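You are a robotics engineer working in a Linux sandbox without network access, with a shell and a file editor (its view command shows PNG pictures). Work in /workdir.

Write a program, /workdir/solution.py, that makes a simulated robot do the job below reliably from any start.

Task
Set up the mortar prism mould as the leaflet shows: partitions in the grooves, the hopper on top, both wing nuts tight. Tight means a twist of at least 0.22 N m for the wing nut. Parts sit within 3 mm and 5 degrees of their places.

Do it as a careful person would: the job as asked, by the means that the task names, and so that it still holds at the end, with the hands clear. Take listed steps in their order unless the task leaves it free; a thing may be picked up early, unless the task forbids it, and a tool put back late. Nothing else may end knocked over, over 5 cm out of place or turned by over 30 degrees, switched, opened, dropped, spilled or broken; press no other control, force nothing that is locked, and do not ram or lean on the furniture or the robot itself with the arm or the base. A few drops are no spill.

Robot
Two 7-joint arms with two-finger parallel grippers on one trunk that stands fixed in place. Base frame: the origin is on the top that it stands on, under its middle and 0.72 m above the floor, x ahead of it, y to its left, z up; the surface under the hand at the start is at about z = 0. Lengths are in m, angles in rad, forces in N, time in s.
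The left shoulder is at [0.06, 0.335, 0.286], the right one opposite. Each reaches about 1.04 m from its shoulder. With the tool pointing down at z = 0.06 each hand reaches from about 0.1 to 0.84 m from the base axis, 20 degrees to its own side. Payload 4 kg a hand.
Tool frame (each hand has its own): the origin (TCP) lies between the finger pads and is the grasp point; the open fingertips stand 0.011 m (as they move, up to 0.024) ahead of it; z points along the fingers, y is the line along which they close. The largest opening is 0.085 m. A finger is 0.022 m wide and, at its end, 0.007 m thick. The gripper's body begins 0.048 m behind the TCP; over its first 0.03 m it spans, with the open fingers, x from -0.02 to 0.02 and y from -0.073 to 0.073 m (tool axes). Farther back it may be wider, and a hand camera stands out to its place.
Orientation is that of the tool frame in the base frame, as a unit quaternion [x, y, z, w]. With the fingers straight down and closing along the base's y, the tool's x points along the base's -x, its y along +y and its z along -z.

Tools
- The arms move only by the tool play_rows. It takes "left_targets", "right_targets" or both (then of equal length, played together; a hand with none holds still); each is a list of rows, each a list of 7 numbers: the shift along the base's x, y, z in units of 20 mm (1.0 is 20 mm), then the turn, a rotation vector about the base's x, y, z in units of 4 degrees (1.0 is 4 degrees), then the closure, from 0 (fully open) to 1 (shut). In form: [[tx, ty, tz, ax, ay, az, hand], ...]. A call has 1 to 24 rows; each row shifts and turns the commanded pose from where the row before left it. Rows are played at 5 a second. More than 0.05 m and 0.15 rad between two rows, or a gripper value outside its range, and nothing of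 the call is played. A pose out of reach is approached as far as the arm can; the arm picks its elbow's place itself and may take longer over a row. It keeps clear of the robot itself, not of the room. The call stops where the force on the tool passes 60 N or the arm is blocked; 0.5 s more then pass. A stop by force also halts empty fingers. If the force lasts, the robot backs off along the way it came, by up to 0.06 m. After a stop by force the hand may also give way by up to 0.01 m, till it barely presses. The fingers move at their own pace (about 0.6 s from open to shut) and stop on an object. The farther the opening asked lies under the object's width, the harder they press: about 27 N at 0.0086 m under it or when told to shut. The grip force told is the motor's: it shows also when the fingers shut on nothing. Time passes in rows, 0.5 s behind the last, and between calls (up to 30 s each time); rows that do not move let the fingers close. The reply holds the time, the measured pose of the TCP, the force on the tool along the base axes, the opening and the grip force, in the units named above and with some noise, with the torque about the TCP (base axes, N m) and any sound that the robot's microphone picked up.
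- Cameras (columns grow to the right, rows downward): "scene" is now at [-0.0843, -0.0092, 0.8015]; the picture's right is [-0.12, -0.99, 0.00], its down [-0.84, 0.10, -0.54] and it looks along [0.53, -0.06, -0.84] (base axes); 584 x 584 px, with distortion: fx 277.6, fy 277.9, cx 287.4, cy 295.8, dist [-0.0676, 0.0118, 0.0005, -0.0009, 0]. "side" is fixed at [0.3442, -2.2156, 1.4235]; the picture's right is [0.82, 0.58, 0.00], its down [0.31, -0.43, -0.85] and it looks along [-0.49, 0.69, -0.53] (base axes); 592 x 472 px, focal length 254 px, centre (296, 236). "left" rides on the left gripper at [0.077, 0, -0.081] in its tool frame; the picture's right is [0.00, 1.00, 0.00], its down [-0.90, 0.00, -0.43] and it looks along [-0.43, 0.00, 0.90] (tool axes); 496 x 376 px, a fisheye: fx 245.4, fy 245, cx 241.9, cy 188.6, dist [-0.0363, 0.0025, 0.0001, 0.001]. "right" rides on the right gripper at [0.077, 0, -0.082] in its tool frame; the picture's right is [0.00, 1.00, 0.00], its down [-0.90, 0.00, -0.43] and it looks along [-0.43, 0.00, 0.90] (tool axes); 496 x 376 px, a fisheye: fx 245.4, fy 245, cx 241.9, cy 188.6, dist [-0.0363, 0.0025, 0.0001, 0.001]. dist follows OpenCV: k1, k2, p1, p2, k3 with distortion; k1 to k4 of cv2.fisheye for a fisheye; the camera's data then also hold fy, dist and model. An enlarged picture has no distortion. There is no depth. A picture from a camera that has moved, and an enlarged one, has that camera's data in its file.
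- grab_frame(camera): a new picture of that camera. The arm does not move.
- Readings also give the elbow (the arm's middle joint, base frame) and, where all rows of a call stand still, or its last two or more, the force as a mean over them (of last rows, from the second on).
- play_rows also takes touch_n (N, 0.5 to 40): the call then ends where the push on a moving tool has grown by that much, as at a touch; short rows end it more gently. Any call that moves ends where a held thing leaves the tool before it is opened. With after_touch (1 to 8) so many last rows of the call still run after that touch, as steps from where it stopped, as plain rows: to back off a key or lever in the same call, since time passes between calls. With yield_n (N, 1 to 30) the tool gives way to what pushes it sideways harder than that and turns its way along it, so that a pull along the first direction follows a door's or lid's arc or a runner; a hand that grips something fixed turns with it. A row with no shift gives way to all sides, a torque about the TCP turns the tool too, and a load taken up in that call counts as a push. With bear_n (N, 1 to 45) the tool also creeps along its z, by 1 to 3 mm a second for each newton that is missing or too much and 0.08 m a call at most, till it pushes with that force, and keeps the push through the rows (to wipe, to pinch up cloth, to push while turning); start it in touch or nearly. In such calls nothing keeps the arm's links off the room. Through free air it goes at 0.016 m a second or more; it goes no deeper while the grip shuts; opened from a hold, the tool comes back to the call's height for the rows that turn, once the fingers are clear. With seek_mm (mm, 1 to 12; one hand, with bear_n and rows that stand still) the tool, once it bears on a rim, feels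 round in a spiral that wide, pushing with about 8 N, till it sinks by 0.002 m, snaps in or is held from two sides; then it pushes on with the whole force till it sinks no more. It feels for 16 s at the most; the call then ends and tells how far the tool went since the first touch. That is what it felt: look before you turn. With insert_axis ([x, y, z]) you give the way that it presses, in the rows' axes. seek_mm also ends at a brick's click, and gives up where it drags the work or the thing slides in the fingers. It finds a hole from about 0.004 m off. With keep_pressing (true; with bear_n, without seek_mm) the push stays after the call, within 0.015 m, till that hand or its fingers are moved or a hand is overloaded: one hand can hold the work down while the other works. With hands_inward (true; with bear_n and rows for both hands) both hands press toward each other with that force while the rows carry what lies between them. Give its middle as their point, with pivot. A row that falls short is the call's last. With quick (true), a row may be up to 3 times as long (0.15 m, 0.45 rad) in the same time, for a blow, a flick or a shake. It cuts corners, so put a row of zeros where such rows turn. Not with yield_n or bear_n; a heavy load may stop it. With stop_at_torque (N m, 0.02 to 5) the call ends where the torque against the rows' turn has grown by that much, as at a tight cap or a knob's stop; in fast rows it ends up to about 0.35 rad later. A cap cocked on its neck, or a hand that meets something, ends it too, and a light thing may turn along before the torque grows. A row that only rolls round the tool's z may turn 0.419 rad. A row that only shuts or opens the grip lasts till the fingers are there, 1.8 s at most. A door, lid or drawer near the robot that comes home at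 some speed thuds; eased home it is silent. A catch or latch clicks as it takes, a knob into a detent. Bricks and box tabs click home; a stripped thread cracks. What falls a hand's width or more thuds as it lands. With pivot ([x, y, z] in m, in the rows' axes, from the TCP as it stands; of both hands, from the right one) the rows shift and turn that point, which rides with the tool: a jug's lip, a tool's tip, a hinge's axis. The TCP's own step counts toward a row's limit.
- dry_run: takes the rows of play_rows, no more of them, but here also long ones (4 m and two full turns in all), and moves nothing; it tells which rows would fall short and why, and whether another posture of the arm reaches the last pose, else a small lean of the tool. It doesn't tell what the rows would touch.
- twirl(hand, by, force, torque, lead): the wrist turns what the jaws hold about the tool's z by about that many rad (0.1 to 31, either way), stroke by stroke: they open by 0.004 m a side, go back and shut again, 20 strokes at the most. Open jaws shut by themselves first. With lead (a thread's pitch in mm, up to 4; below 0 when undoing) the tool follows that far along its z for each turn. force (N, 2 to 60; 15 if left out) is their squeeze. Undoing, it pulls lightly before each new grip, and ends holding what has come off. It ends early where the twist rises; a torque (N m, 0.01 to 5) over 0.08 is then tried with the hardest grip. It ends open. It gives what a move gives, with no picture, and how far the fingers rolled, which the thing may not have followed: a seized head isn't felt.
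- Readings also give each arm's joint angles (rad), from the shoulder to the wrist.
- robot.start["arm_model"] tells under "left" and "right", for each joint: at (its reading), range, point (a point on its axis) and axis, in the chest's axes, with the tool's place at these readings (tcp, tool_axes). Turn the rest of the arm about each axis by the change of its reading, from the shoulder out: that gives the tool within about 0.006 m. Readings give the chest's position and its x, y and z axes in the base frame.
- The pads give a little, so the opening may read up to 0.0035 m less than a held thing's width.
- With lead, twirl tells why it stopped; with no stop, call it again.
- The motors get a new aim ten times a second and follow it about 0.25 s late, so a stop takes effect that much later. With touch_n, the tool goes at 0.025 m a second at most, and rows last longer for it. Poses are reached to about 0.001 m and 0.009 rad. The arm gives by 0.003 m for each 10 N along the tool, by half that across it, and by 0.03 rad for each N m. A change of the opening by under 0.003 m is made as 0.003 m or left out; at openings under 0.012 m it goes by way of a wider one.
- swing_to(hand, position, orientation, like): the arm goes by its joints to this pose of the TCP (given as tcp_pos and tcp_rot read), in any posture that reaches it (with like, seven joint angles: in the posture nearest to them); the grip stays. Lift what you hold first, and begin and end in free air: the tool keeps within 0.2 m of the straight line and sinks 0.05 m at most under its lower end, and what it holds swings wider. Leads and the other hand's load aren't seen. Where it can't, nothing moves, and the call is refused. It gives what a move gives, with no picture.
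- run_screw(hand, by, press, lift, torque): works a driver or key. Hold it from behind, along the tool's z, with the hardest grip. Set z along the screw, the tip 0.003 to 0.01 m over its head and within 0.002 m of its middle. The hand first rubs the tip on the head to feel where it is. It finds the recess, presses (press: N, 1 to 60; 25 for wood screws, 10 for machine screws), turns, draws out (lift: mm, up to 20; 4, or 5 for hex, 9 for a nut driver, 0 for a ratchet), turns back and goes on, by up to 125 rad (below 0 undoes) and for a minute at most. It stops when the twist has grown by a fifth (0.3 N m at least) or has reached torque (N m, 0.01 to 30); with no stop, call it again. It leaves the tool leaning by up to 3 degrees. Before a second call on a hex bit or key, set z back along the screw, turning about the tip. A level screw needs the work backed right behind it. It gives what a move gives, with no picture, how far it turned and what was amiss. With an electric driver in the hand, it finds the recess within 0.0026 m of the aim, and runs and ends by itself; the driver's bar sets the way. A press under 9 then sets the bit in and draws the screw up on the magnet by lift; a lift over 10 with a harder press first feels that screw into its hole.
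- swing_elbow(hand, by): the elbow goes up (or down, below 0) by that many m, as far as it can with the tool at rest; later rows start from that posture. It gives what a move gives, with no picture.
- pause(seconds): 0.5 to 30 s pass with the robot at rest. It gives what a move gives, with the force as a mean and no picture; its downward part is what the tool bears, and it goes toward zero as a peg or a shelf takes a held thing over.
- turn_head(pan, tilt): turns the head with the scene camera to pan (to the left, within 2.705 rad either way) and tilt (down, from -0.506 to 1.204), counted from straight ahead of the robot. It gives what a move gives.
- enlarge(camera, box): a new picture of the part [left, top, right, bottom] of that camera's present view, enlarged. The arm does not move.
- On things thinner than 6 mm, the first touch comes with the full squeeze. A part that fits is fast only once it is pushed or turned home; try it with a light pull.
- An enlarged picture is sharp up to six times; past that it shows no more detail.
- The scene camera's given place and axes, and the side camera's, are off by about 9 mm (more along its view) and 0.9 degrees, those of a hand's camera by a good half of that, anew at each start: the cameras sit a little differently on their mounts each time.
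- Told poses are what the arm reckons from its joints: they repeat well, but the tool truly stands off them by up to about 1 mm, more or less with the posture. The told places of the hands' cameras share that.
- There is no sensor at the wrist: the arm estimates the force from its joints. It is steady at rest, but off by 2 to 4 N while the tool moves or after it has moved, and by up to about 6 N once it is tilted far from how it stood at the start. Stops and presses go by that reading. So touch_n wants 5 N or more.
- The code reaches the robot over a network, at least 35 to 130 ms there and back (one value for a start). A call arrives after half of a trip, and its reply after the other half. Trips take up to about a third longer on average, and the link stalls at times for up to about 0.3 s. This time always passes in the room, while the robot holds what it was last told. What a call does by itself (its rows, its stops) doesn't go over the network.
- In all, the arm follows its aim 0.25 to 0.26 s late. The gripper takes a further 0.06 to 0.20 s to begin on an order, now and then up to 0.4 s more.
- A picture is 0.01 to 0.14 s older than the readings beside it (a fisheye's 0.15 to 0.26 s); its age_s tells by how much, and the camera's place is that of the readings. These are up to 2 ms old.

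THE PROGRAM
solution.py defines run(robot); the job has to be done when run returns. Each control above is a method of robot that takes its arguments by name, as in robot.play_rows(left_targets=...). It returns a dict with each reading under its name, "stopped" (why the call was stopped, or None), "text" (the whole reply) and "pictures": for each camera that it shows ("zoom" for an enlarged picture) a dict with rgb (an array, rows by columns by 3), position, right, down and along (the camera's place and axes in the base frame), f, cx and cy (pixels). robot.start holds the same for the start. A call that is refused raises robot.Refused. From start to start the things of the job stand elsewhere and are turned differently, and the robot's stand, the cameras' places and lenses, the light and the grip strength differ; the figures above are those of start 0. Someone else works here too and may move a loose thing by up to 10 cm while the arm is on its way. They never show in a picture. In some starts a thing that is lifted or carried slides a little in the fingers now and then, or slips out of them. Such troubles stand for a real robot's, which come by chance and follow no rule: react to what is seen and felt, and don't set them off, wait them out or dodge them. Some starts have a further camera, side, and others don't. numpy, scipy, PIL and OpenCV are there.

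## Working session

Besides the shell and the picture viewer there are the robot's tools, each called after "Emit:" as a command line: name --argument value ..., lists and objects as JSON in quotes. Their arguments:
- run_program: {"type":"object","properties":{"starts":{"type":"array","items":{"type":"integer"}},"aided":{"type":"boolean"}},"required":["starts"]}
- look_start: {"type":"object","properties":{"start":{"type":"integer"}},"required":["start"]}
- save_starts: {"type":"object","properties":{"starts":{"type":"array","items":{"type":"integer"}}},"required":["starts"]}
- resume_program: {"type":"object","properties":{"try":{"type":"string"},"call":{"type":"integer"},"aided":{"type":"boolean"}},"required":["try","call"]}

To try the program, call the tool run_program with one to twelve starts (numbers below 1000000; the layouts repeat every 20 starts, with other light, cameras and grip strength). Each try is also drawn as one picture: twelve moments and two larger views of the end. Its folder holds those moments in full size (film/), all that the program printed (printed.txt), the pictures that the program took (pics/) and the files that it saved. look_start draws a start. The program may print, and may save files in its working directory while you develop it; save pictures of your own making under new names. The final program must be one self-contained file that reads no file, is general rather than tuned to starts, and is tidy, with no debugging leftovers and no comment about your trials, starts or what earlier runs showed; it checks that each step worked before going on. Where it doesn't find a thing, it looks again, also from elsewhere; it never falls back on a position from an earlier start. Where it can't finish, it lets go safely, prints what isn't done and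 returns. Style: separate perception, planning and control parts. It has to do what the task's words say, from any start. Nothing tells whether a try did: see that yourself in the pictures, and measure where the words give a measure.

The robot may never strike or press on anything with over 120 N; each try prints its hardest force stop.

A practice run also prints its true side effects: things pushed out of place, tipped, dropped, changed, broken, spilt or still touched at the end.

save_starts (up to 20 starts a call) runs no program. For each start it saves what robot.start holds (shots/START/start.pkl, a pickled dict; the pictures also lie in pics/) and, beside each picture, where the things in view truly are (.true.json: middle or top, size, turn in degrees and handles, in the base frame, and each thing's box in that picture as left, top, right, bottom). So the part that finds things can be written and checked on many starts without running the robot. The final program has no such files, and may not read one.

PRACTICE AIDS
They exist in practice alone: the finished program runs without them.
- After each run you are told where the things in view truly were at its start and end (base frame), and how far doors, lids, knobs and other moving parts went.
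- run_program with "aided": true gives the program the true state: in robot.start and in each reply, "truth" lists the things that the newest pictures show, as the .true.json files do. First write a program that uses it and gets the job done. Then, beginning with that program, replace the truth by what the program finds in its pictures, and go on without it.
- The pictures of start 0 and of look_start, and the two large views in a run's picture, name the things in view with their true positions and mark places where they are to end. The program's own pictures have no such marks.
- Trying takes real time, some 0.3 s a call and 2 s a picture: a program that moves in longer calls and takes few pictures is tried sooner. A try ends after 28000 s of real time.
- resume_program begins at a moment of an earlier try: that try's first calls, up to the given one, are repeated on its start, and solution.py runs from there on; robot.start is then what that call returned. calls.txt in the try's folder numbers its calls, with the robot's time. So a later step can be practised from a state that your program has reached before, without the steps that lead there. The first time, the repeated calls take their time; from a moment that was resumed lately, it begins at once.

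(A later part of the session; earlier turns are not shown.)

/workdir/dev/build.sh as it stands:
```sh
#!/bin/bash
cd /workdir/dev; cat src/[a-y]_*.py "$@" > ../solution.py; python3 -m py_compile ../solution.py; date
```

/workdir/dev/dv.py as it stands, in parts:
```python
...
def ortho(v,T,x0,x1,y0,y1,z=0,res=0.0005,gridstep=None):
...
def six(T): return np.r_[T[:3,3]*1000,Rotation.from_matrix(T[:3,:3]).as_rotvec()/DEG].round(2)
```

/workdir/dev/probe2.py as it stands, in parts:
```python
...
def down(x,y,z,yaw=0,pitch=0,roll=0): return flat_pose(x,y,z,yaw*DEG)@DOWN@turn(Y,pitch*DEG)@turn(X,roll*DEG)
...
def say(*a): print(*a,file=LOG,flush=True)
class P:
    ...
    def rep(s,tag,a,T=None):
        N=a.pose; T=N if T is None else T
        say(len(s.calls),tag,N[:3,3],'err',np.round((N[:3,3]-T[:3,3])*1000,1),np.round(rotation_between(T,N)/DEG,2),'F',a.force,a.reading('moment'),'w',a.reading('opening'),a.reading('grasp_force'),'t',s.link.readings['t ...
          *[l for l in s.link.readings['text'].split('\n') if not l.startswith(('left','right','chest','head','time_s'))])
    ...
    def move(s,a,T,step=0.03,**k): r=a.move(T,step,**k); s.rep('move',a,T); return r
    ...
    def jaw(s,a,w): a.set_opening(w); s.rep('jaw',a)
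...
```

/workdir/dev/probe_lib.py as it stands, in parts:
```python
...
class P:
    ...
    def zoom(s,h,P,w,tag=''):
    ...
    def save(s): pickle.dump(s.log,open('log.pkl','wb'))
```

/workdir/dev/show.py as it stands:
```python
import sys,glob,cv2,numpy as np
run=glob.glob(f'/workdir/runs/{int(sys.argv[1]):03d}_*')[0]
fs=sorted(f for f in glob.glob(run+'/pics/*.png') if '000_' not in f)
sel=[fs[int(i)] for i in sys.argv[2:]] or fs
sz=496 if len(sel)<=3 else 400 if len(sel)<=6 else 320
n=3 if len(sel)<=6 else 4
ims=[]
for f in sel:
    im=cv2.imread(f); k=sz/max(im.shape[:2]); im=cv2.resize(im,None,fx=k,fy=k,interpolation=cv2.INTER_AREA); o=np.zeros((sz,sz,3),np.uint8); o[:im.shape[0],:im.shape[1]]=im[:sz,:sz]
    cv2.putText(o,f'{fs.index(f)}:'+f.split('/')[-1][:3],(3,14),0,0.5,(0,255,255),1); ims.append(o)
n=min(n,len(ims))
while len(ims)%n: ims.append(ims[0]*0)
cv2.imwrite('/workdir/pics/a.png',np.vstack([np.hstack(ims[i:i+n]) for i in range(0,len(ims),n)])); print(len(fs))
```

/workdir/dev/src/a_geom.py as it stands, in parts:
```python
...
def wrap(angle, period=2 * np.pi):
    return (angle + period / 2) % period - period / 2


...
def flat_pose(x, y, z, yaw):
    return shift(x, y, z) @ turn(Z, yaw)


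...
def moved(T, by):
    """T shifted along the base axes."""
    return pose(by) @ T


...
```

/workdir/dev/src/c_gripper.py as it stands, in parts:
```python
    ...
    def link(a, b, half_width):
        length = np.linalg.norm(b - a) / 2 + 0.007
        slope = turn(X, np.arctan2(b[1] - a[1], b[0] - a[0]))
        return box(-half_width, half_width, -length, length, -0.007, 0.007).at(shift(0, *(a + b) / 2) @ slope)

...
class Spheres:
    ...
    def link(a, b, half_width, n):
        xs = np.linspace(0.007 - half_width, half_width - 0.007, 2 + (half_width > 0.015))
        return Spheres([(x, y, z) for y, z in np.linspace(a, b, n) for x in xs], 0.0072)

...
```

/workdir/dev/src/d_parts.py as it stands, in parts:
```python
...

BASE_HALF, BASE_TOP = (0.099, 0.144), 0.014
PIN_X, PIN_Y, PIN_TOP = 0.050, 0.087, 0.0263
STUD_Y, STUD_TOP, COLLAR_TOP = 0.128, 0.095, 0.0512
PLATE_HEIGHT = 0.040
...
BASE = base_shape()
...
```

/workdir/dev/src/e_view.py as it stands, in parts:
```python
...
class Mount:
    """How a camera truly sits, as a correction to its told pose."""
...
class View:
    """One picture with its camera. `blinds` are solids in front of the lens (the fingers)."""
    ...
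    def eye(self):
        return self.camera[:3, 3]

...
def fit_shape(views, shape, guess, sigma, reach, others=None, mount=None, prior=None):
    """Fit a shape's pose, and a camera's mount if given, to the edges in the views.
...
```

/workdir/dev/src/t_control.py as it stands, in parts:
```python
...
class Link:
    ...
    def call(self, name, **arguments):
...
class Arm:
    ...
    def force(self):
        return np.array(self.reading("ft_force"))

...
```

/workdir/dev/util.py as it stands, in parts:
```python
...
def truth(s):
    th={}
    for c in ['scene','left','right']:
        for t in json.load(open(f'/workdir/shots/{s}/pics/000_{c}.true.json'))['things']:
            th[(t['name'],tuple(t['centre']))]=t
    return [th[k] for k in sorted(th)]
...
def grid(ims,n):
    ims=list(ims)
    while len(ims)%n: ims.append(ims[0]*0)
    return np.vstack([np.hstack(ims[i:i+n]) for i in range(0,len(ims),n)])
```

```bash
cd /workdir && tail -5 runs/010_start0/log.txt | cut -c1-400; python3 dev/show.py 10 3 4 5 6; ls runs/010_start0/film
```

```text
38 go n=5 sw=False cpu=0.01 dq=0.05 [0.4088 0.2742 0.0849] err [-1.1  0.2 -0.2] [0.24 0.54 0.25] F [ 0.4 -0.5  1.8] [-0.02, 0.02, 0.05] w 0.0356 0.0 t 63.1
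39 move [0.4105 0.2743 0.0454] err [0.6 0.3 0.3] [ 0.02 -0.19 -0.16] F [ 1.4 -0.7  1.1] [-0.07, 0.25, 0.01] w 0.0356 0.0 t 65.3
40 jaw [0.4107 0.2732 0.0459] err [0. 0. 0.] [0. 0. 0.] F [ 1.5 -2.6  1.1] [-0.11, 0.24, 0.06] w 0.014 26.4 t 66.5
41 move [0.4076 0.2755 0.0733] err [ -2.3   1.5 -71.8] [-1.48 -1.25  1.3 ] F [1.  1.5 4.4] [-0.03, 0.23, -0.08] w 0.0 22.1 t 67.7 stopped in row 3 (left hand): the held thing left the tool; the commanded pose is now the measured one
42 still [0.4077 0.2756 0.0732] err [ 0.1  0.1 -0.1] [-0.11 -0.    0.03] F [1.  1.7 4. ] [-0.02, 0.23, -0.07] w 0.0 21.9 t 69.0
7
00_0s.png
01_5s.png
02_12s.png
03_19s.png
04_24s.png
05_35s.png
06_41s.png
07_46s.png
08_52s.png
09_60s.png
10_65s.png
11_69s.png
```

View /workdir/pics/a.png

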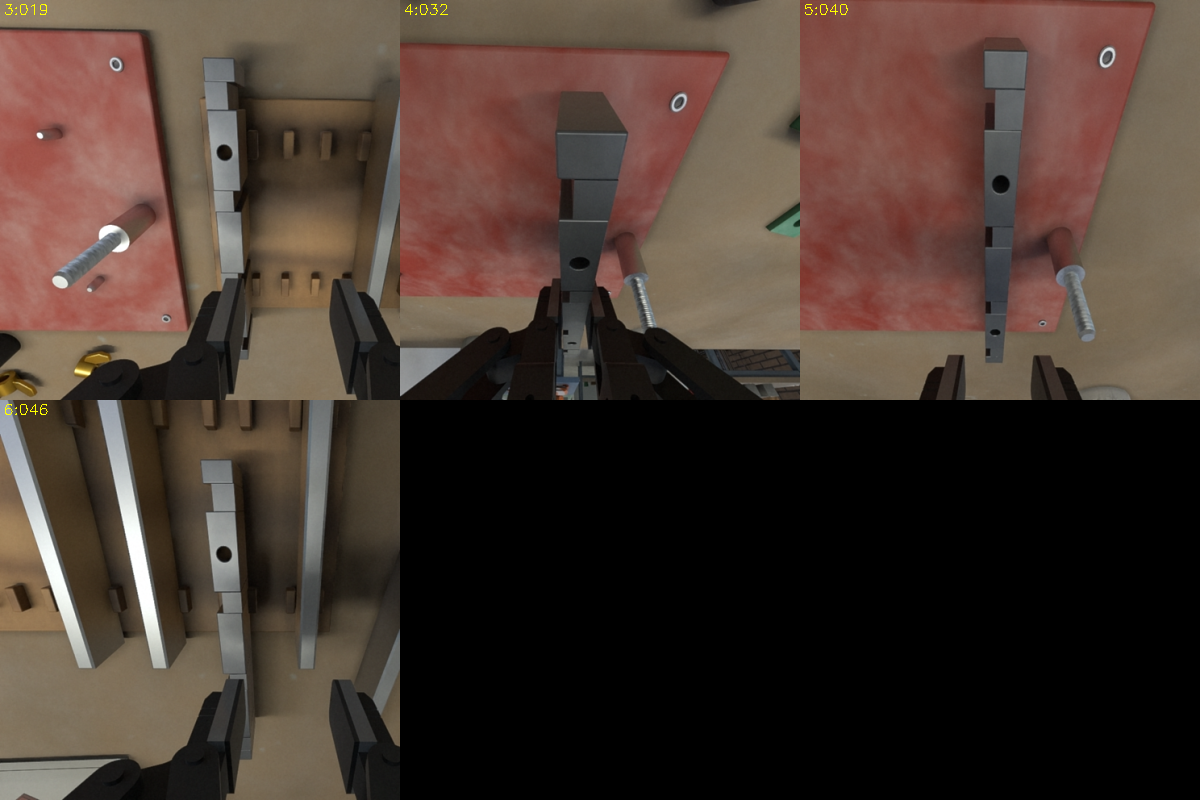

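View /workdir/runs/010_start0/film.png

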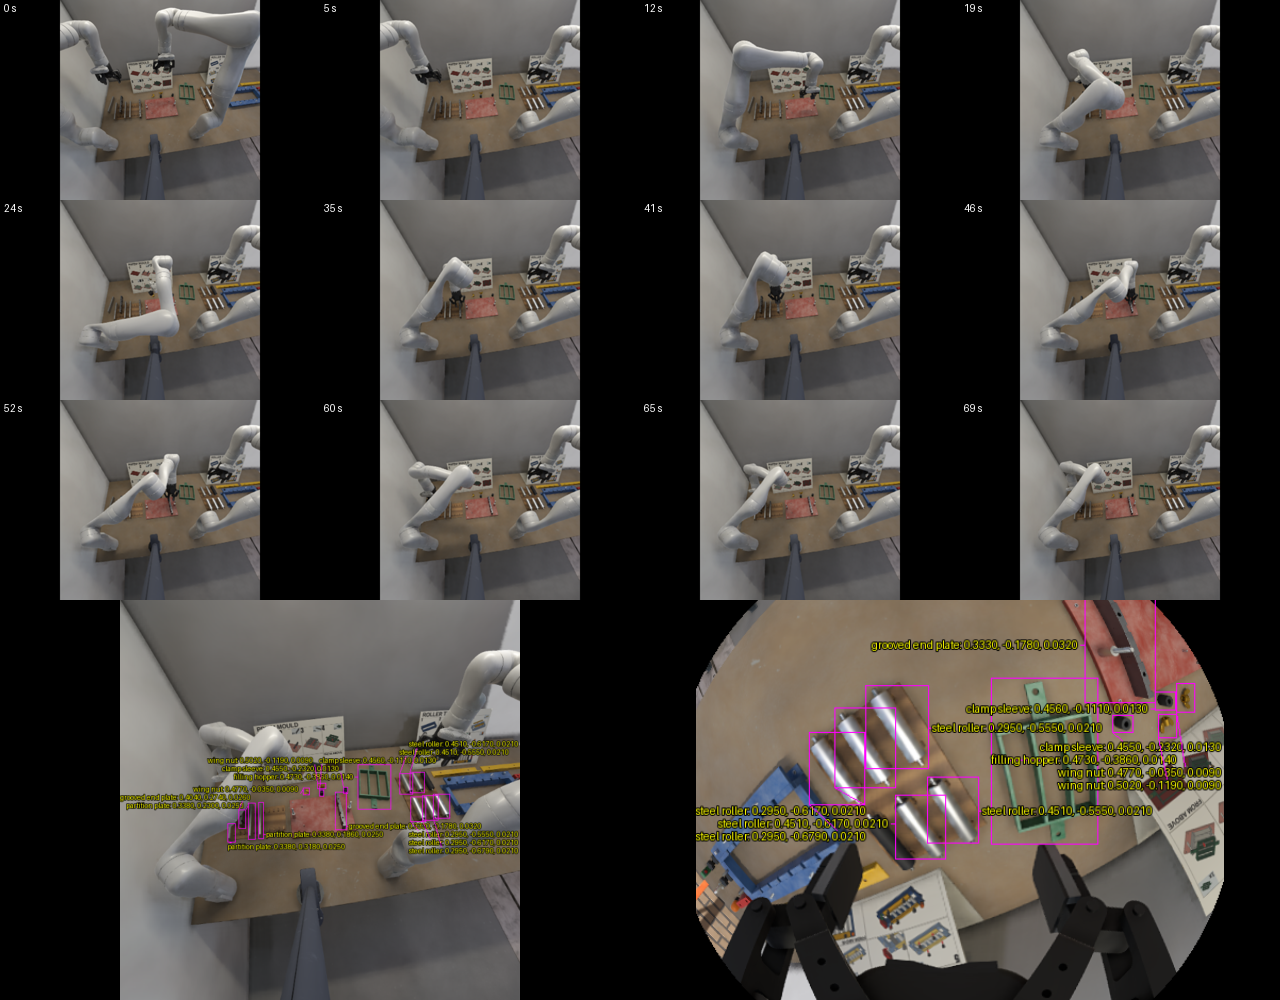

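```bash
cd /workdir/dev && cat > p4.py <<'E'
def run(robot):
    s=P(robot); a=s.arms['left']; a.closure=1.0
    for i in range(10):
        s.move(a,moved(a.pose,(0,0,.002)))
    s.move(a,moved(a.pose,(0,0,.05)),0.01)
E
./build.sh probe0.py probe2.py p4.py
```

```text
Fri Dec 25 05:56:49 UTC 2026
```

Emit:
resume_program --try "010_start0" --call 40

```text
start 0: the program ran to its end; ended at 76 s after 13 calls; force stops 0; side effects: none; picture: runs/011_start0/film.png
truly, at the start (base frame, m): partition plate middle [0.338, 0.318, 0.025], turned 0.0 degrees; partition plate middle [0.421, 0.373, 0.02], turned -10.0 degrees; partition plate middle [0.338, 0.23, 0.025], turned 0.0 degrees; partition plate middle [0.338, 0.186, 0.025], turned 0.0 degrees; grooved end plate middle [0.404, 0.274, 0.026], turned 91.0 degrees; grooved end plate middle [0.338, 0.098, 0.025], turned -90.0 degrees; filling hopper middle [0.473, -0.386, 0.014], turned -14.0 degrees; clamp sleeve middle [0.455, -0.232, 0.013], turned 68.0 degrees; clamp sleeve middle [0.456, -0.111, 0.013], turned 67.0 degrees; wing nut middle [0.477, -0.035, 0.009], turned 162.0 degrees; wing nut middle [0.502, -0.119, 0.009], turned 96.0 degrees; leaflet middle [0.64, -0.04, 0.133], turned -87.0 degrees
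truly, at the end (base frame, m): partition plate middle [0.338, 0.318, 0.025], turned 0.0 degrees; partition plate middle [0.421, 0.373, 0.02], turned -10.0 degrees; partition plate middle [0.338, 0.23, 0.025], turned 0.0 degrees; partition plate middle [0.338, 0.186, 0.025], turned 0.0 degrees; grooved end plate middle [0.404, 0.274, 0.026], turned 91.0 degrees; grooved end plate middle [0.333, -0.178, 0.032], turned -90.0 degrees; filling hopper middle [0.473, -0.386, 0.014], turned -14.0 degrees; clamp sleeve middle [0.455, -0.232, 0.013], turned 68.0 degrees; clamp sleeve middle [0.456, -0.111, 0.013], turned 67.0 degrees; wing nut middle [0.477, -0.035, 0.009], turned 162.0 degrees; wing nut middle [0.502, -0.119, 0.009], turned 96.0 degrees; steel roller middle [0.295, -0.555, 0.021], turned -90.0 degrees; steel roller middle [0.451, -0.555, 0.021], turned -90.0 degrees; steel roller middle [0.295, -0.617, 0.021], turned -90.0 degrees; steel roller middle [0.451, -0.617, 0.021], turned -90.0 degrees; steel roller middle [0.295, -0.679, 0.021], turned -90.0 degrees
```

```bash
cd /workdir; cut -c1-215 runs/011_start0/log.txt
```

```text
1 move [0.4106 0.273  0.0459] err [ 0.  0. -2.] [0. 0. 0.] F [ 2.3 -3.1 -3.6] [-0.13, 0.25, 0.09] w 0.014 27.1 t 67.6
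2 move [0.4106 0.273  0.0459] err [ 0.  0. -2.] [0. 0. 0.] F [ 3.2 -3.2 -8.5] [-0.13, 0.2, 0.1] w 0.014 26.9 t 68.4
3 move [0.4105 0.273  0.0459] err [-0.1  0.  -2. ] [ 0.   -0.11  0.  ] F [  3.6  -3.1 -11. ] [-0.13, 0.17, 0.12] w 0.014 26.4 t 69.2
4 move [0.4104 0.273  0.046 ] err [-0.1  0.  -1.9] [ 0.   -0.11  0.  ] F [  4.5  -3.  -15.9] [-0.12, 0.07, 0.14] w 0.014 26.8 t 70.0
5 move [0.4103 0.273  0.0463] err [-0.1  0.  -1.7] [ 0.   -0.25 -0.  ] F [  5.1  -2.7 -20.2] [-0.15, -0.08, 0.15] w 0.014 27.3 t 70.9
6 move [0.4098 0.2731 0.0487] err [-0.5  0.1  0.4] [0. 0. 0.] F [  3.6  -1.1 -20.3] [-0.3, -0.08, 0.11] w 0.014 26.2 t 71.7
7 move [0.4095 0.2731 0.0505] err [-0.3  0.  -0.2] [0.03 0.11 0.11] F [  2.8  -1.7 -20.6] [-0.25, -0.08, 0.07] w 0.014 26.8 t 72.5
8 move [0.4093 0.2732 0.0544] err [-0.2  0.1  1.9] [-0.    0.14  0.  ] F [  1.5  -4.7 -20.8] [-0.22, -0.14, 0.09] w 0.014 26.8 t 73.3
9 move [0.4091 0.2732 0.0553] err [-0.2  0.  -1.1] [-0.11 -0.25  0.03] F [  2.9  -3.6 -21.2] [-0.11, -0.02, 0.01] w 0.014 26.5 t 74.2
10 move [0.409  0.2734 0.0583] err [-0.1  0.2  1. ] [-0.19 -0.    0.17] F [  0.3  -3.8 -19.6] [-0.08, 0.03, -0.05] w 0.014 27.0 t 75.1
11 move [0.4109 0.274  0.0975] err [  1.9   0.6 -10.8] [-0.17 -0.   -0.19] F [ 1.4 -0.7  1.5] [-0.07, 0.16, -0.08] w 0.0 21.8 t 76.4 stopped in row 4 (left hand): the held thing left the tool; the commanded pose is 
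```

```bash
cd /workdir/dev && sed -i 's/BASE_HALF, BASE_TOP = (0.099, 0.144), 0.014/BASE_HALF, BASE_TOP = (0.099, 0.144), 0.012/; s/0.050, 0.087, 0.0263/0.050, 0.087, 0.0243/; s/0.128, 0.095, 0.0512/0.128, 0.093, 0.0492/' src/d_parts.py && cat >> dv.py <<'E'
def load(run,name,mount=None,blinds=None):
    d=glob.glob(f'/workdir/runs/{run:03d}_*')[0] if isinstance(run,int) else run
    f=glob.glob(f'{d}/pics/{name:03d}_*.png')[0]
    p=json.load(open(f[:-4]+'.json')); p['rgb']=cv2.imread(f)[...,::-1].copy()
    return View(p,mount or Mount(),blinds)
E
python3 - <<'E'
exec(open('/workdir/dev/dv.py').read())
m=Mount(); vs=[load(10,i,m) for i in sorted(int(f.split('/')[-1][:3]) for f in glob.glob('/workdir/runs/010_start0/pics/*zoom.png'))]
TB=flat_pose(.3333,-.0926,0,0)
for reach in (0.006,0.002): f=fit_shape(vs[:3],BASE,TB,[.004,.004,1e-4,1e-4,1e-4,.02],reach,mount=m)
print(six(f.pose),f.support,six(m.error))
ims=[ortho(v,np.eye(4),0.24,0.44,y0,y0+0.14,z,0.0004,0.01) for v,y0 in ((vs[3],0.06),(vs[6],0.2)) for z in (0.005,0.015)]
save('a.png',grid(ims,2))
for s in range(20):
    T=[t for t in truth(s) if 'plate' in t['name']]
    print(s,' '.join(f"{t['name'][0]}({t['centre'][0]*1000:.0f},{t['centre'][1]*1000:.0f},{t['centre'][2]*1000:.0f},{wrap(t['yaw']+90*(t['name'][0]=='g'),180):.0f},{t['tilt']})" for t in sorted(T,key=lambda t:t['centre'][1])))
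E
```

```text
[331.56 -90.8    0.    -0.     0.    -0.02] 0.9225882740496699 [-4.19  2.03  7.28 -0.23  0.63 -0.4 ]
0 g(338,98,25,0,0) p(338,186,25,0,0) p(338,230,25,0,0) g(404,274,26,1,0) p(338,318,25,0,0) p(421,373,20,-10,0)
1 g(288,98,25,0,0) g(288,142,25,0,0) p(419,209,23,-16,2) p(221,254,25,-14,0) p(288,318,25,0,0) p(223,391,20,17,0)
2 g(338,98,25,0,0) g(338,142,25,0,0) p(338,186,25,0,0) p(518,228,20,89,0) p(338,230,25,0,0) p(390,392,20,-12,0)
3 g(242,65,20,-3,0) g(288,98,25,0,0) p(288,186,25,0,0) p(288,274,25,0,0) p(442,300,20,-79,0) p(267,381,20,31,0)
4 g(338,98,25,0,0) g(338,142,25,0,0) p(490,143,20,-68,0) p(338,186,25,0,0) p(337,308,25,11,0) p(354,401,20,-30,0)
5 g(463,-72,20,-86,0) g(338,98,25,0,0) p(455,200,23,-5,2) p(271,213,25,-6,0) p(253,275,25,-2,3) p(426,354,20,-72,0)
6 g(330,115,20,0,0) g(346,147,25,-1,0) p(290,214,25,3,0) p(457,356,20,69,0) p(288,368,25,0,0) p(264,444,20,-22,0)
7 g(338,98,25,0,0) g(338,142,25,0,0) p(290,167,25,3,0) p(508,176,20,78,0) p(340,252,25,-4,0) p(461,363,20,-26,0)
8 g(338,98,25,0,0) g(338,142,25,0,0) p(338,186,25,0,0) p(338,230,25,0,0) p(337,293,25,1,0) p(381,374,20,-28,0)
9 p(356,265,20,-3,0) g(338,298,25,0,0) g(338,342,25,0,0) p(338,386,25,0,0) p(481,451,23,9,2) p(372,569,8,38,92)
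10 g(338,98,25,0,0) g(338,142,25,0,0) p(338,230,25,0,0) p(484,261,20,-89,0) p(338,318,25,0,0) p(245,410,20,-3,0)
11 g(338,298,25,0,0) p(338,386,25,0,0) g(242,430,26,0,0) p(483,447,20,60,0) p(301,565,20,0,0) p(351,623,20,12,0)
12 g(338,198,25,0,0) g(338,242,25,0,0) p(338,286,25,0,0) p(446,358,20,-87,0) p(338,418,25,0,0) p(332,495,20,17,0)
13 g(338,98,25,0,0) p(338,186,25,0,0) g(481,206,20,-76,0) p(338,230,25,0,0) p(338,318,25,0,0) p(418,357,20,-9,0)
14 g(338,198,25,0,0) g(338,242,25,0,0) p(337,285,25,0,0) p(338,330,25,0,0) p(170,350,20,81,0) p(441,496,20,13,0)
15 p(266,62,20,4,0) g(338,98,25,0,0) g(472,140,20,84,0) p(338,274,25,0,0) p(290,318,25,5,0) p(468,382,20,-19,0)
16 g(338,98,25,0,0) p(338,186,25,0,0) p(448,221,20,86,0) p(338,230,25,0,0) p(338,274,25,0,0) g(297,396,20,23,0)
17 g(338,148,25,0,0) g(338,192,25,0,0) p(300,261,25,1,0) p(510,283,20,-79,0) p(338,324,25,0,0) p(418,428,20,-30,0)
18 g(338,298,25,0,0) g(338,342,25,0,0) p(341,407,25,-1,0) p(152,495,20,-15,0) p(333,496,25,-2,0) p(337,567,5,1,90)
19 g(338,298,25,0,0) p(338,386,25,0,0) p(338,430,25,0,0) g(463,460,20,-90,0) p(338,474,25,0,0) p(164,559,20,15,0)
```

View /workdir/pics/a.png

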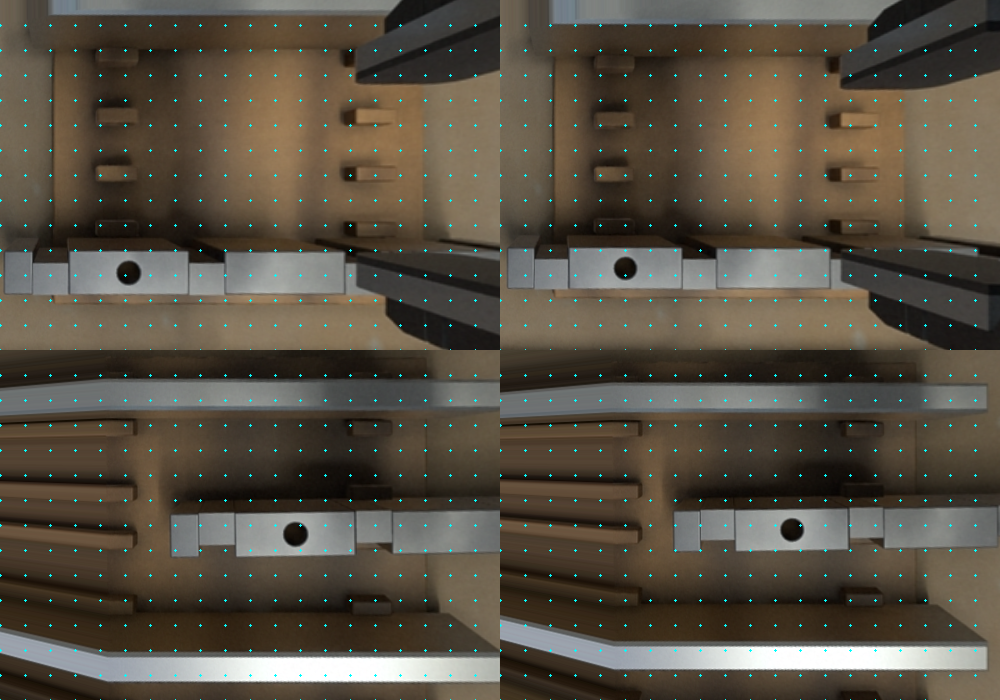

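```bash
cd /workdir/dev && cat > p4.py <<'E'
def tr(robot):
    t=robot.grab_frame(camera='left')['truth']
    t=t['things'] if isinstance(t,dict) else t
    say('   truth',[(x['centre'],x['yaw'],x['tilt']) for x in t if 'grooved' in x['name'] and x['centre'][1]>0])
def run(robot):
    s=P(robot); a=s.arms['left']; a.closure=1.0
    def rows(r): 
        s.link.call('play_rows',left_targets=[list(map(float,x))+[1.0] for x in r]); s.rep('rows',a)
    rows([[0,0,.3,0,0,0]])
    for i in range(2):
        rows([[0,0,0,0,0,1]]); rows([[0,0,0,0,0,-1]]*2); rows([[0,0,0,0,0,1]]); tr(robot)
    for i in range(3):
        # roll about the plate's foot, 0.035 under the TCP
        rows([[0,-.12,0,1,0,0]]); rows([[0,.12,0,-1,0,0]]*2); rows([[0,-.12,0,1,0,0]]); tr(robot)
        if a.force[2]>-11: rows([[0,0,.12,0,0,0]])
E
./build.sh probe0.py probe2.py p4.py
```

```text
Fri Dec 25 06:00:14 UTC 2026
```

Emit:
resume_program --try "010_start0" --call 40 --aided true

```text
start 0: the program ran to its end; ended at 83 s after 25 calls; force stops 0; side effects: pm end0 is still touched; picture: runs/012_start0/film.png
truly, at the start (base frame, m): partition plate middle [0.338, 0.318, 0.025], turned 0.0 degrees; partition plate middle [0.421, 0.373, 0.02], turned -10.0 degrees; partition plate middle [0.338, 0.23, 0.025], turned 0.0 degrees; partition plate middle [0.338, 0.186, 0.025], turned 0.0 degrees; grooved end plate middle [0.404, 0.274, 0.026], turned 91.0 degrees; grooved end plate middle [0.338, 0.098, 0.025], turned -90.0 degrees; filling hopper middle [0.473, -0.386, 0.014], turned -14.0 degrees; clamp sleeve middle [0.455, -0.232, 0.013], turned 68.0 degrees; clamp sleeve middle [0.456, -0.111, 0.013], turned 67.0 degrees; wing nut middle [0.477, -0.035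, 0.009], turned 162.0 degrees; wing nut middle [0.502, -0.119, 0.009], turned 96.0 degrees; leaflet middle [0.64, -0.04, 0.133], turned -87.0 degrees
truly, at the end (base frame, m): partition plate middle [0.338, 0.318, 0.025], turned 0.0 degrees; partition plate middle [0.421, 0.373, 0.02], turned -10.0 degrees; partition plate middle [0.338, 0.23, 0.025], turned 0.0 degrees; partition plate middle [0.338, 0.186, 0.025], turned 0.0 degrees; grooved end plate middle [0.404, 0.274, 0.026], turned 91.0 degrees; grooved end plate middle [0.333, -0.178, 0.032], turned -90.0 degrees; filling hopper middle [0.473, -0.386, 0.014], turned -14.0 degrees; clamp sleeve middle [0.455, -0.232, 0.013], turned 68.0 degrees; clamp sleeve middle [0.456, -0.111, 0.013], turned 67.0 degrees; wing nut middle [0.477, -0.035, 0.009], turned 162.0 degrees; wing nut middle [0.502, -0.119, 0.009], turned 96.0 degrees; steel roller middle [0.295, -0.555, 0.021], turned -90.0 degrees; steel roller middle [0.451, -0.555, 0.021], turned -90.0 degrees; steel roller middle [0.295, -0.617, 0.021], turned -90.0 degrees; steel roller middle [0.451, -0.617, 0.021], turned -90.0 degrees; steel roller middle [0.295, -0.679, 0.021], turned -90.0 degrees
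```

```bash
cd /workdir; cut -c1-215 runs/012_start0/log.txt | sed 's/err.*F/F/'
```

```text
1 rows [0.4105 0.273  0.0459] F [  4.2  -3.5 -14.1] [-0.14, 0.15, 0.14] w 0.014 26.6 t 67.6
2 rows [0.4103 0.2733 0.0462] F [  3.1  -0.1 -15.6] [-0.14, 0.04, -0.82] w 0.0148 27.1 t 68.4
3 rows [0.41   0.273  0.0465] F [  4.9  -3.  -14.1] [-0.26, -0.01, 0.86] w 0.0148 26.3 t 69.4
4 rows [0.41   0.2733 0.0467] F [  2.2  -3.  -12.8] [0.0, -0.05, 0.14] w 0.014 26.6 t 70.2
   truth [([0.404, 0.274, 0.026], 91.0, 0)]
5 rows [0.41   0.2737 0.0471] F [  1.4  -0.4 -14.3] [-0.03, 0.04, -0.87] w 0.0148 26.4 t 71.2
6 rows [0.4102 0.2731 0.0476] F [  0.1  -4.1 -14.6] [-0.01, -0.04, 0.72] w 0.0148 26.7 t 72.4
7 rows [0.4103 0.2734 0.0479] F [  0.1  -3.7 -12.9] [-0.03, 0.02, -0.03] w 0.014 27.0 t 73.2
   truth [([0.404, 0.274, 0.026], 91.0, 0)]
8 rows [0.4102 0.2726 0.0482] F [  0.6   1.5 -11.9] [-0.63, 0.07, -0.13] w 0.0148 26.4 t 74.1
9 rows [0.4102 0.2742 0.0492] F [ 1.7 -5.6 -8.7] [0.5, 0.07, 0.01] w 0.0148 26.6 t 75.1
10 rows [0.4102 0.2732 0.0496] F [-0.5 -2.7 -6.9] [0.04, -0.09, 0.11] w 0.014 26.6 t 76.0
   truth [([0.404, 0.274, 0.026], 91.0, 0)]
11 rows [0.4102 0.2732 0.0496] F [  0.3  -3.5 -11.3] [0.02, -0.05, 0.14] w 0.014 26.5 t 76.9
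12 rows [0.4102 0.2722 0.0498] F [  0.7   2.2 -13.7] [-0.66, 0.06, -0.12] w 0.0148 26.6 t 77.7
13 rows [0.4103 0.2742 0.0505] F [  1.8  -4.9 -10.6] [0.47, -0.02, -0.02] w 0.0148 26.5 t 78.7
14 rows [0.4103 0.2734 0.0509] F [ 0.  -1.  -9.2] [-0.2, 0.01, 0.24] w 0.014 27.1 t 79.5
   truth [([0.404, 0.274, 0.026], 91.0, 0)]
15 rows [0.4103 0.2733 0.0509] F [  1.1  -1.9 -14.2] [-0.22, 0.02, 0.26] w 0.014 26.2 t 80.5
16 rows [0.41   0.2724 0.0514] F [  2.2   2.8 -18. ] [-0.74, 0.22, -0.1] w 0.0148 27.1 t 81.3
17 rows [0.41   0.274  0.0521] F [  2.7  -5.6 -15.7] [0.43, 0.48, 0.06] w 0.0148 26.6 t 82.3
18 rows [0.4103 0.2735 0.0526] F [  1.2  -1.7 -14.2] [-0.11, 0.2, 0.2] w 0.014 26.4 t 83.2
   truth [([0.404, 0.274, 0.026], 91.0, 1)]
```

```bash
cd /workdir/dev && cat > p4.py <<'E'
def tr(robot):
    t=robot.grab_frame(camera='left')['truth']
    t=t['things'] if isinstance(t,dict) else t
    say('   truth',[(x['centre'],x['yaw'],x['tilt']) for x in t if 'grooved' in x['name'] and x['centre'][1]>0])
def run(robot):
    s=P(robot); a=s.arms['left']; a.closure=1.0
    s.jaw(a,0.032); s.move(a,moved(a.pose,(0,0,.05)))
    s.move(a,down(0.484,0.2755,0.09,181)); s.move(a,down(0.484,0.2755,0.036,181),touch_n=10); s.jaw(a,0)
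    for i in range(14):
        s.move(a,moved(a.pose,(0,0,.003)))
        if i%3==2: tr(robot)
    tr(robot)
E
./build.sh probe0.py probe2.py p4.py
```

```text
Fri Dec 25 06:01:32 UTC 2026
```

Emit:
resume_program --try "010_start0" --call 40 --aided true

```text
start 0: the program ran to its end; ended at 86 s after 26 calls; force stops 0; side effects: none; picture: runs/013_start0/film.png
truly, at the start (base frame, m): partition plate middle [0.338, 0.318, 0.025], turned 0.0 degrees; partition plate middle [0.421, 0.373, 0.02], turned -10.0 degrees; partition plate middle [0.338, 0.23, 0.025], turned 0.0 degrees; partition plate middle [0.338, 0.186, 0.025], turned 0.0 degrees; grooved end plate middle [0.404, 0.274, 0.026], turned 91.0 degrees; grooved end plate middle [0.338, 0.098, 0.025], turned -90.0 degrees; filling hopper middle [0.473, -0.386, 0.014], turned -14.0 degrees; clamp sleeve middle [0.455, -0.232, 0.013], turned 68.0 degrees; clamp sleeve middle [0.456, -0.111, 0.013], turned 67.0 degrees; wing nut middle [0.477, -0.035, 0.009], turned 162.0 degrees; wing nut middle [0.502, -0.119, 0.009], turned 96.0 degrees; leaflet middle [0.64, -0.04, 0.133], turned -87.0 degrees
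truly, at the end (base frame, m): partition plate middle [0.338, 0.318, 0.025], turned 0.0 degrees; partition plate middle [0.421, 0.373, 0.02], turned -10.0 degrees; partition plate middle [0.338, 0.23, 0.025], turned 0.0 degrees; partition plate middle [0.338, 0.186, 0.025], turned 0.0 degrees; grooved end plate middle [0.404, 0.274, 0.026], turned 91.0 degrees; grooved end plate middle [0.333, -0.178, 0.032], turned -90.0 degrees; filling hopper middle [0.473, -0.386, 0.014], turned -14.0 degrees; clamp sleeve middle [0.455, -0.232, 0.013], turned 68.0 degrees; clamp sleeve middle [0.456, -0.111, 0.013], turned 67.0 degrees; wing nut middle [0.477, -0.035, 0.009], turned 162.0 degrees; wing nut middle [0.502, -0.119, 0.009], turned 96.0 degrees; steel roller middle [0.295, -0.555, 0.021], turned -90.0 degrees; steel roller middle [0.451, -0.555, 0.021], turned -90.0 degrees; steel roller middle [0.295, -0.617, 0.021], turned -90.0 degrees; steel roller middle [0.451, -0.617, 0.021], turned -90.0 degrees; steel roller middle [0.295, -0.679, 0.021], turned -90.0 degrees
```

```bash
cd /workdir; cut -c1-215 runs/013_start0/log.txt | sed 's/err.*F/F/'
```

```text
1 jaw [0.4109 0.2743 0.0457] F [ 1.5 -0.3  1.1] [-0.11, 0.25, -0.01] w 0.0316 0.1 t 67.8
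2 move [0.4107 0.2742 0.0956] F [0.4 0.2 0.8] [-0.24, 0.05, -0.05] w 0.0316 0.1 t 68.8
3 move [0.4841 0.2756 0.0899] F [2.6 0.5 1.4] [-0.08, 0.23, 0.07] w 0.0316 0.0 t 70.2
4 move [0.484  0.2759 0.0354] F [ 0.8 -1.8  1.3] [0.16, -0.01, 0.09] w 0.0316 0.0 t 73.0
5 jaw [0.4839 0.2741 0.0355] F [ 1.3 -3.9  1.7] [0.03, 0.03, 0.1] w 0.014 26.3 t 74.2
6 move [0.4839 0.2741 0.0356] F [ 2.3 -3.4 -4.7] [0.02, -0.05, 0.11] w 0.014 26.9 t 75.0
7 move [0.4838 0.2742 0.0361] F [  3.8  -3.3 -11. ] [-0.01, -0.18, 0.06] w 0.014 26.5 t 75.8
8 move [0.4838 0.2741 0.0369] F [  5.   -3.1 -15.3] [0.0, -0.15, 0.06] w 0.014 26.6 t 76.7
   truth [([0.404, 0.274, 0.026], 91.0, 1)]
9 move [0.4834 0.2741 0.0395] F [  5.5  -2.4 -15.6] [-0.07, -0.01, 0.04] w 0.014 26.6 t 77.7
10 move [0.483  0.2739 0.042 ] F [  4.9  -1.2 -15.9] [0.14, -0.1, 0.07] w 0.014 26.1 t 78.5
11 move [0.4827 0.2741 0.0455] F [  3.3  -3.7 -17.7] [-0.24, 0.16, -0.27] w 0.014 26.9 t 79.3
   truth [([0.404, 0.274, 0.026], 91.0, 1)]
12 move [0.4821 0.274  0.0487] F [  2.8  -3.3 -18.8] [-0.05, 0.08, -0.09] w 0.014 26.6 t 80.2
13 move [0.4825 0.2741 0.0524] F [  1.2  -4.2 -18.3] [0.02, 0.24, -0.04] w 0.014 26.7 t 81.0
14 move [0.4826 0.2741 0.0556] F [  0.9  -2.1 -17.3] [-0.14, 0.32, 0.08] w 0.014 27.4 t 81.9
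   truth [([0.404, 0.274, 0.026], 91.0, 1)]
15 move [0.4824 0.2742 0.0597] F [  1.8  -2.7 -17.7] [0.14, 0.21, 0.16] w 0.014 26.2 t 82.8
16 move [0.4826 0.2741 0.0623] F [  0.1  -3.7 -17.3] [0.01, 0.06, 0.06] w 0.014 26.8 t 83.6
17 move [0.4826 0.2746 0.0653] F [ -0.6  -3.1 -15.7] [0.28, 0.15, 0.12] w 0.0136 26.3 t 84.4
   truth [([0.404, 0.274, 0.026], 91.0, 1)]
18 move [0.4829 0.2744 0.0687] F [ -0.3  -4.9 -15.7] [0.15, 0.14, -0.11] w 0.014 26.7 t 85.4
19 move [0.4854 0.2759 0.0796] F [ 1.6 -0.8  4.2] [0.1, 0.12, 0.15] w 0.0 21.8 t 86.3 stopped in row 1 (left hand): the held thing left the tool; the commanded pose is now the m
   truth [([0.404, 0.274, 0.026], 91.0, 1)]
```

```bash
cd /workdir/dev && cat > p4.py <<'E'
def tr(robot):
    t=robot.grab_frame(camera='left')['truth']
    t=t['things'] if isinstance(t,dict) else t
    say('   truth',[(x['centre'],x['yaw'],x['tilt']) for x in t if 'grooved' in x['name'] and x['centre'][1]>0])
def run(robot):
    s=P(robot); a=s.arms['left']; a.closure=1.0
    s.jaw(a,0.032); s.move(a,moved(a.pose,(0,0,.05))); s.jaw(a,0)
    s.move(a,down(0.296,0.2725,0.09,181)); s.move(a,down(0.296,0.2725,0.048,181),touch_n=10)
    s.move(a,moved(a.pose,(0.02,0,0)),touch_n=8)
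    for i in range(12):
        if s.move(a,moved(a.pose,(.002,0,0))): break
        if i%4==3: tr(robot)
    tr(robot)
    s.move(a,moved(a.pose,(-0.01,0,0)));s.move(a,moved(a.pose,(0,0,.05)))
    s.move(a,down(0.484,0.2755,0.09,181)); s.move(a,down(0.484,0.2755,0.05,181),touch_n=8)
    for i in range(10):
        if s.move(a,moved(a.pose,(0,0,-.003))): break
    tr(robot)
E
./build.sh probe0.py probe2.py p4.py
```

```text
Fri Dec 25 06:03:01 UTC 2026
```

Emit:
resume_program --try "010_start0" --call 40 --aided true

```text
start 0: the program ran to its end; ended at 100 s after 39 calls; force stops 1, the hardest at 62 N; side effects: pm end0 is still touched; picture: runs/014_start0/film.png
truly, at the start (base frame, m): partition plate middle [0.338, 0.318, 0.025], turned 0.0 degrees; partition plate middle [0.421, 0.373, 0.02], turned -10.0 degrees; partition plate middle [0.338, 0.23, 0.025], turned 0.0 degrees; partition plate middle [0.338, 0.186, 0.025], turned 0.0 degrees; grooved end plate middle [0.404, 0.274, 0.026], turned 91.0 degrees; grooved end plate middle [0.338, 0.098, 0.025], turned -90.0 degrees; filling hopper middle [0.473, -0.386, 0.014], turned -14.0 degrees; clamp sleeve middle [0.455, -0.232, 0.013], turned 68.0 degrees; clamp sleeve middle [0.456, -0.111, 0.013], turned 67.0 degrees; wing nut middle [0.477, -0.035, 0.009], turned 162.0 degrees; wing nut middle [0.502, -0.119, 0.009], turned 96.0 degrees; leaflet middle [0.64, -0.04, 0.133], turned -87.0 degrees
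truly, at the end (base frame, m): partition plate middle [0.338, 0.318, 0.025], turned 0.0 degrees; partition plate middle [0.421, 0.373, 0.02], turned -10.0 degrees; partition plate middle [0.338, 0.23, 0.025], turned 0.0 degrees; partition plate middle [0.338, 0.186, 0.025], turned 0.0 degrees; grooved end plate middle [0.405, 0.274, 0.025], turned 91.0 degrees; grooved end plate middle [0.333, -0.178, 0.032], turned -90.0 degrees; filling hopper middle [0.473, -0.386, 0.014], turned -14.0 degrees; clamp sleeve middle [0.455, -0.232, 0.013], turned 68.0 degrees; clamp sleeve middle [0.456, -0.111, 0.013], turned 67.0 degrees; wing nut middle [0.477, -0.035, 0.009], turned 162.0 degrees; wing nut middle [0.502, -0.119, 0.009], turned 96.0 degrees; steel roller middle [0.295, -0.555, 0.021], turned -90.0 degrees; steel roller middle [0.451, -0.555, 0.021], turned -90.0 degrees; steel roller middle [0.295, -0.617, 0.021], turned -90.0 degrees; steel roller middle [0.451, -0.617, 0.021], turned -90.0 degrees; steel roller middle [0.295, -0.679, 0.021], turned -90.0 degrees
```

```bash
cd /workdir; cut -c1-215 runs/014_start0/log.txt | sed 's/err.*F/F/'
```

```text
1 jaw [0.4109 0.2743 0.0457] F [ 1.5 -0.3  1. ] [-0.11, 0.25, -0.01] w 0.0316 0.1 t 67.8
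2 move [0.4108 0.2741 0.0957] F [0.4 0.3 0.9] [-0.24, 0.05, -0.05] w 0.0316 0.1 t 68.8
3 jaw [0.4108 0.2741 0.0953] F [0.4 0.4 0.8] [-0.24, 0.05, -0.05] w 0.0 21.7 t 70.0
4 move [0.2955 0.2721 0.0896] F [ 0.7 -0.2  2.2] [0.01, -0.02, 0.03] w 0.0 21.9 t 71.5
5 move [0.2963 0.2729 0.0484] F [ 1.5 -0.4  1.4] [0.06, 0.13, 0.12] w 0.0 21.3 t 73.7
6 move [0.3033 0.273  0.0483] F [0.4 0.  1.6] [-0.04, 0.09, 0.11] w 0.0 21.3 t 75.1 stopped in row 1 (left hand): the force on the tool changed by as much as was asked; th
7 move [0.3034 0.2729 0.0481] F [-2.7  0.8  2.3] [-0.01, 0.12, 0.09] w 0.0 17.2 t 75.9
8 move [0.3035 0.2728 0.0482] F [-7.2  1.7  4.1] [-0.02, 0.1, 0.09] w 0.0 16.8 t 76.7
9 move [0.3036 0.2728 0.0484] F [-11.4   0.7   5.5] [-0.02, 0.1, 0.08] w 0.0 17.0 t 77.6
10 move [0.3037 0.2728 0.0486] F [-15.7   1.7   6.7] [0.0, 0.12, 0.09] w 0.0 16.6 t 78.4
   truth [([0.404, 0.274, 0.026], 91.0, 1)]
11 move [0.3038 0.2728 0.0488] F [-19.9   2.8   7.8] [-0.03, 0.13, 0.1] w 0.0 16.8 t 79.4
12 move [0.3039 0.2729 0.049 ] F [-22.1   3.4   8.5] [-0.03, 0.15, 0.1] w 0.0 17.1 t 80.2
13 move [0.304  0.2728 0.0491] F [-26.6   2.   12.2] [0.01, 0.14, 0.08] w 0.0 17.2 t 81.0
14 move [0.3041 0.2728 0.0493] F [-30.4   3.1  13.7] [0.0, 0.13, 0.1] w 0.0 16.9 t 81.8
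   truth [([0.404, 0.274, 0.026], 91.0, 1)]
15 move [0.3042 0.2728 0.0495] F [-30.7   2.7  13.8] [-0.03, 0.08, 0.1] w 0.0 16.7 t 82.8
16 move [0.3044 0.2727 0.0499] F [-30.8   2.   13.8] [-0.04, 0.03, 0.1] w 0.0 17.4 t 83.6
17 move [0.3045 0.2728 0.0502] F [-31.6  -1.2  14.1] [0.03, 0.05, 0.1] w 0.0 16.8 t 84.4
18 move [0.3046 0.2728 0.0504] F [-31.7  -2.4  16.2] [0.09, 0.06, 0.05] w 0.0 17.2 t 85.2
   truth [([0.405, 0.274, 0.025], 91.0, 2)]
   truth [([0.405, 0.274, 0.025], 91.0, 2)]
19 move [0.3045 0.2725 0.0498] F [-24.9   3.   13.3] [0.1, 0.56, 0.06] w 0.0 21.4 t 86.3
20 move [0.3175 0.273  0.0981] F [ 3.  -1.3  1.8] [0.19, 0.42, -0.01] w 0.0 21.8 t 87.3
21 move [0.4835 0.2754 0.0896] F [1.7 1.5 1.5] [-0.28, 0.2, 0.03] w 0.0 21.6 t 89.1
22 move [0.4835 0.2747 0.0671] F [0.7 1.4 2.4] [-0.2, 0.05, 0.14] w 0.0 21.6 t 91.1 stopped in row 2 (left hand): the force on the tool changed by as much as was asked; the c
23 move [0.4837 0.2747 0.0668] F [-0.3  1.3  8. ] [-0.21, 0.13, 0.13] w 0.0 16.7 t 91.9
24 move [0.4838 0.2747 0.0666] F [-1.7  1.1 13.2] [-0.22, 0.23, 0.14] w 0.0 17.0 t 92.7
25 move [0.4839 0.2747 0.0666] F [-3.2  1.  19.8] [-0.22, 0.33, 0.15] w 0.0 17.2 t 93.5
26 move [0.4839 0.2749 0.0668] F [-4.7  0.8 26.5] [-0.22, 0.44, 0.14] w 0.0 16.6 t 94.4
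27 move [0.484  0.2749 0.0667] F [-6.3  0.5 32.7] [-0.21, 0.57, 0.27] w 0.0 17.3 t 95.2
28 move [0.4841 0.2748 0.0666] F [-7.5  0.  39.4] [-0.22, 0.68, 0.23] w 0.0 16.7 t 96.0
29 move [0.4842 0.2748 0.0665] F [-8.9 -0.3 45.8] [-0.22, 0.77, 0.21] w 0.0 16.6 t 96.8
30 move [0.4842 0.2749 0.0664] F [-8.5 -0.9 51.8] [-0.24, 0.84, 0.23] w 0.0 17.6 t 97.7
31 move [0.4843 0.2749 0.0663] F [-9.8 -1.3 58.3] [-0.25, 0.94, 0.19] w 0.0 16.9 t 98.5
32 move [0.4846 0.2748 0.0661] F [ 1.4 -1.8  3.4] [0.01, 0.32, 0.18] w 0.0 16.9 t 99.4 stops so far: 1, the hardest at 62 N stopped in row 1 (left hand): the force on the too
   truth [([0.405, 0.274, 0.025], 91.0, 3)]
```

```bash
cd /workdir/dev && cat > p4.py <<'E'
def tr(robot):
    t=robot.grab_frame(camera='left')['truth']
    t=t['things'] if isinstance(t,dict) else t
    say('   truth',[(x['centre'],x['yaw'],x['tilt'],x['foot_top_z']) for x in t if 'grooved' in x['name'] and x['centre'][1]>0])
def run(robot):
    s=P(robot); a=s.arms['left']; a.closure=1.0
    s.jaw(a,0.032); s.move(a,moved(a.pose,(0,0,.05)))
    s.move(a,down(0.402,0.2735,0.09,181)); s.move(a,down(0.402,0.2735,0.05,181),touch_n=10); s.jaw(a,0)
    def rows(r): 
        s.link.call('play_rows',left_targets=[list(map(float,x))+[1.0] for x in r]); s.rep('rows',a)
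    rows([[0,0,.15,0,0,0]])
    for amp in (2,3,4,4,4,4):
        k=[0,.25,0,-.5,0,0]; m=[-v for v in k]
        rows([k]*amp); rows([m]*(2*amp)); rows([k]*amp); tr(robot)
        if a.force[2]>-8: rows([[0,0,.12,0,0,0]])
E
./build.sh probe0.py probe2.py p4.py
```

```text
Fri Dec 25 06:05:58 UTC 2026
```

Emit:
resume_program --try "010_start0" --call 40 --aided true

```text
start 0: the program ran to its end; ended at 108 s after 38 calls; force stops 0; side effects: pm end0 is still touched; picture: runs/015_start0/film.png
truly, at the start (base frame, m): partition plate middle [0.338, 0.318, 0.025], turned 0.0 degrees; partition plate middle [0.421, 0.373, 0.02], turned -10.0 degrees; partition plate middle [0.338, 0.23, 0.025], turned 0.0 degrees; partition plate middle [0.338, 0.186, 0.025], turned 0.0 degrees; grooved end plate middle [0.404, 0.274, 0.026], turned 91.0 degrees; grooved end plate middle [0.338, 0.098, 0.025], turned -90.0 degrees; filling hopper middle [0.473, -0.386, 0.014], turned -14.0 degrees; clamp sleeve middle [0.455, -0.232, 0.013], turned 68.0 degrees; clamp sleeve middle [0.456, -0.111, 0.013], turned 67.0 degrees; wing nut middle [0.477, -0.035, 0.009], turned 162.0 degrees; wing nut middle [0.502, -0.119, 0.009], turned 96.0 degrees; leaflet middle [0.64, -0.04, 0.133], turned -87.0 degrees
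truly, at the end (base frame, m): partition plate middle [0.338, 0.318, 0.025], turned 0.0 degrees; partition plate middle [0.421, 0.373, 0.02], turned -10.0 degrees; partition plate middle [0.338, 0.23, 0.025], turned 0.0 degrees; partition plate middle [0.338, 0.186, 0.025], turned 0.0 degrees; grooved end plate middle [0.404, 0.274, 0.026], turned 91.0 degrees; grooved end plate middle [0.333, -0.178, 0.032], turned -90.0 degrees; filling hopper middle [0.473, -0.386, 0.014], turned -14.0 degrees; clamp sleeve middle [0.455, -0.232, 0.013], turned 68.0 degrees; clamp sleeve middle [0.456, -0.111, 0.013], turned 67.0 degrees; wing nut middle [0.477, -0.035, 0.009], turned 162.0 degrees; wing nut middle [0.502, -0.119, 0.009], turned 96.0 degrees; steel roller middle [0.295, -0.555, 0.021], turned -90.0 degrees; steel roller middle [0.451, -0.555, 0.021], turned -90.0 degrees; steel roller middle [0.295, -0.617, 0.021], turned -90.0 degrees; steel roller middle [0.451, -0.617, 0.021], turned -90.0 degrees; steel roller middle [0.295, -0.679, 0.021], turned -90.0 degrees
```

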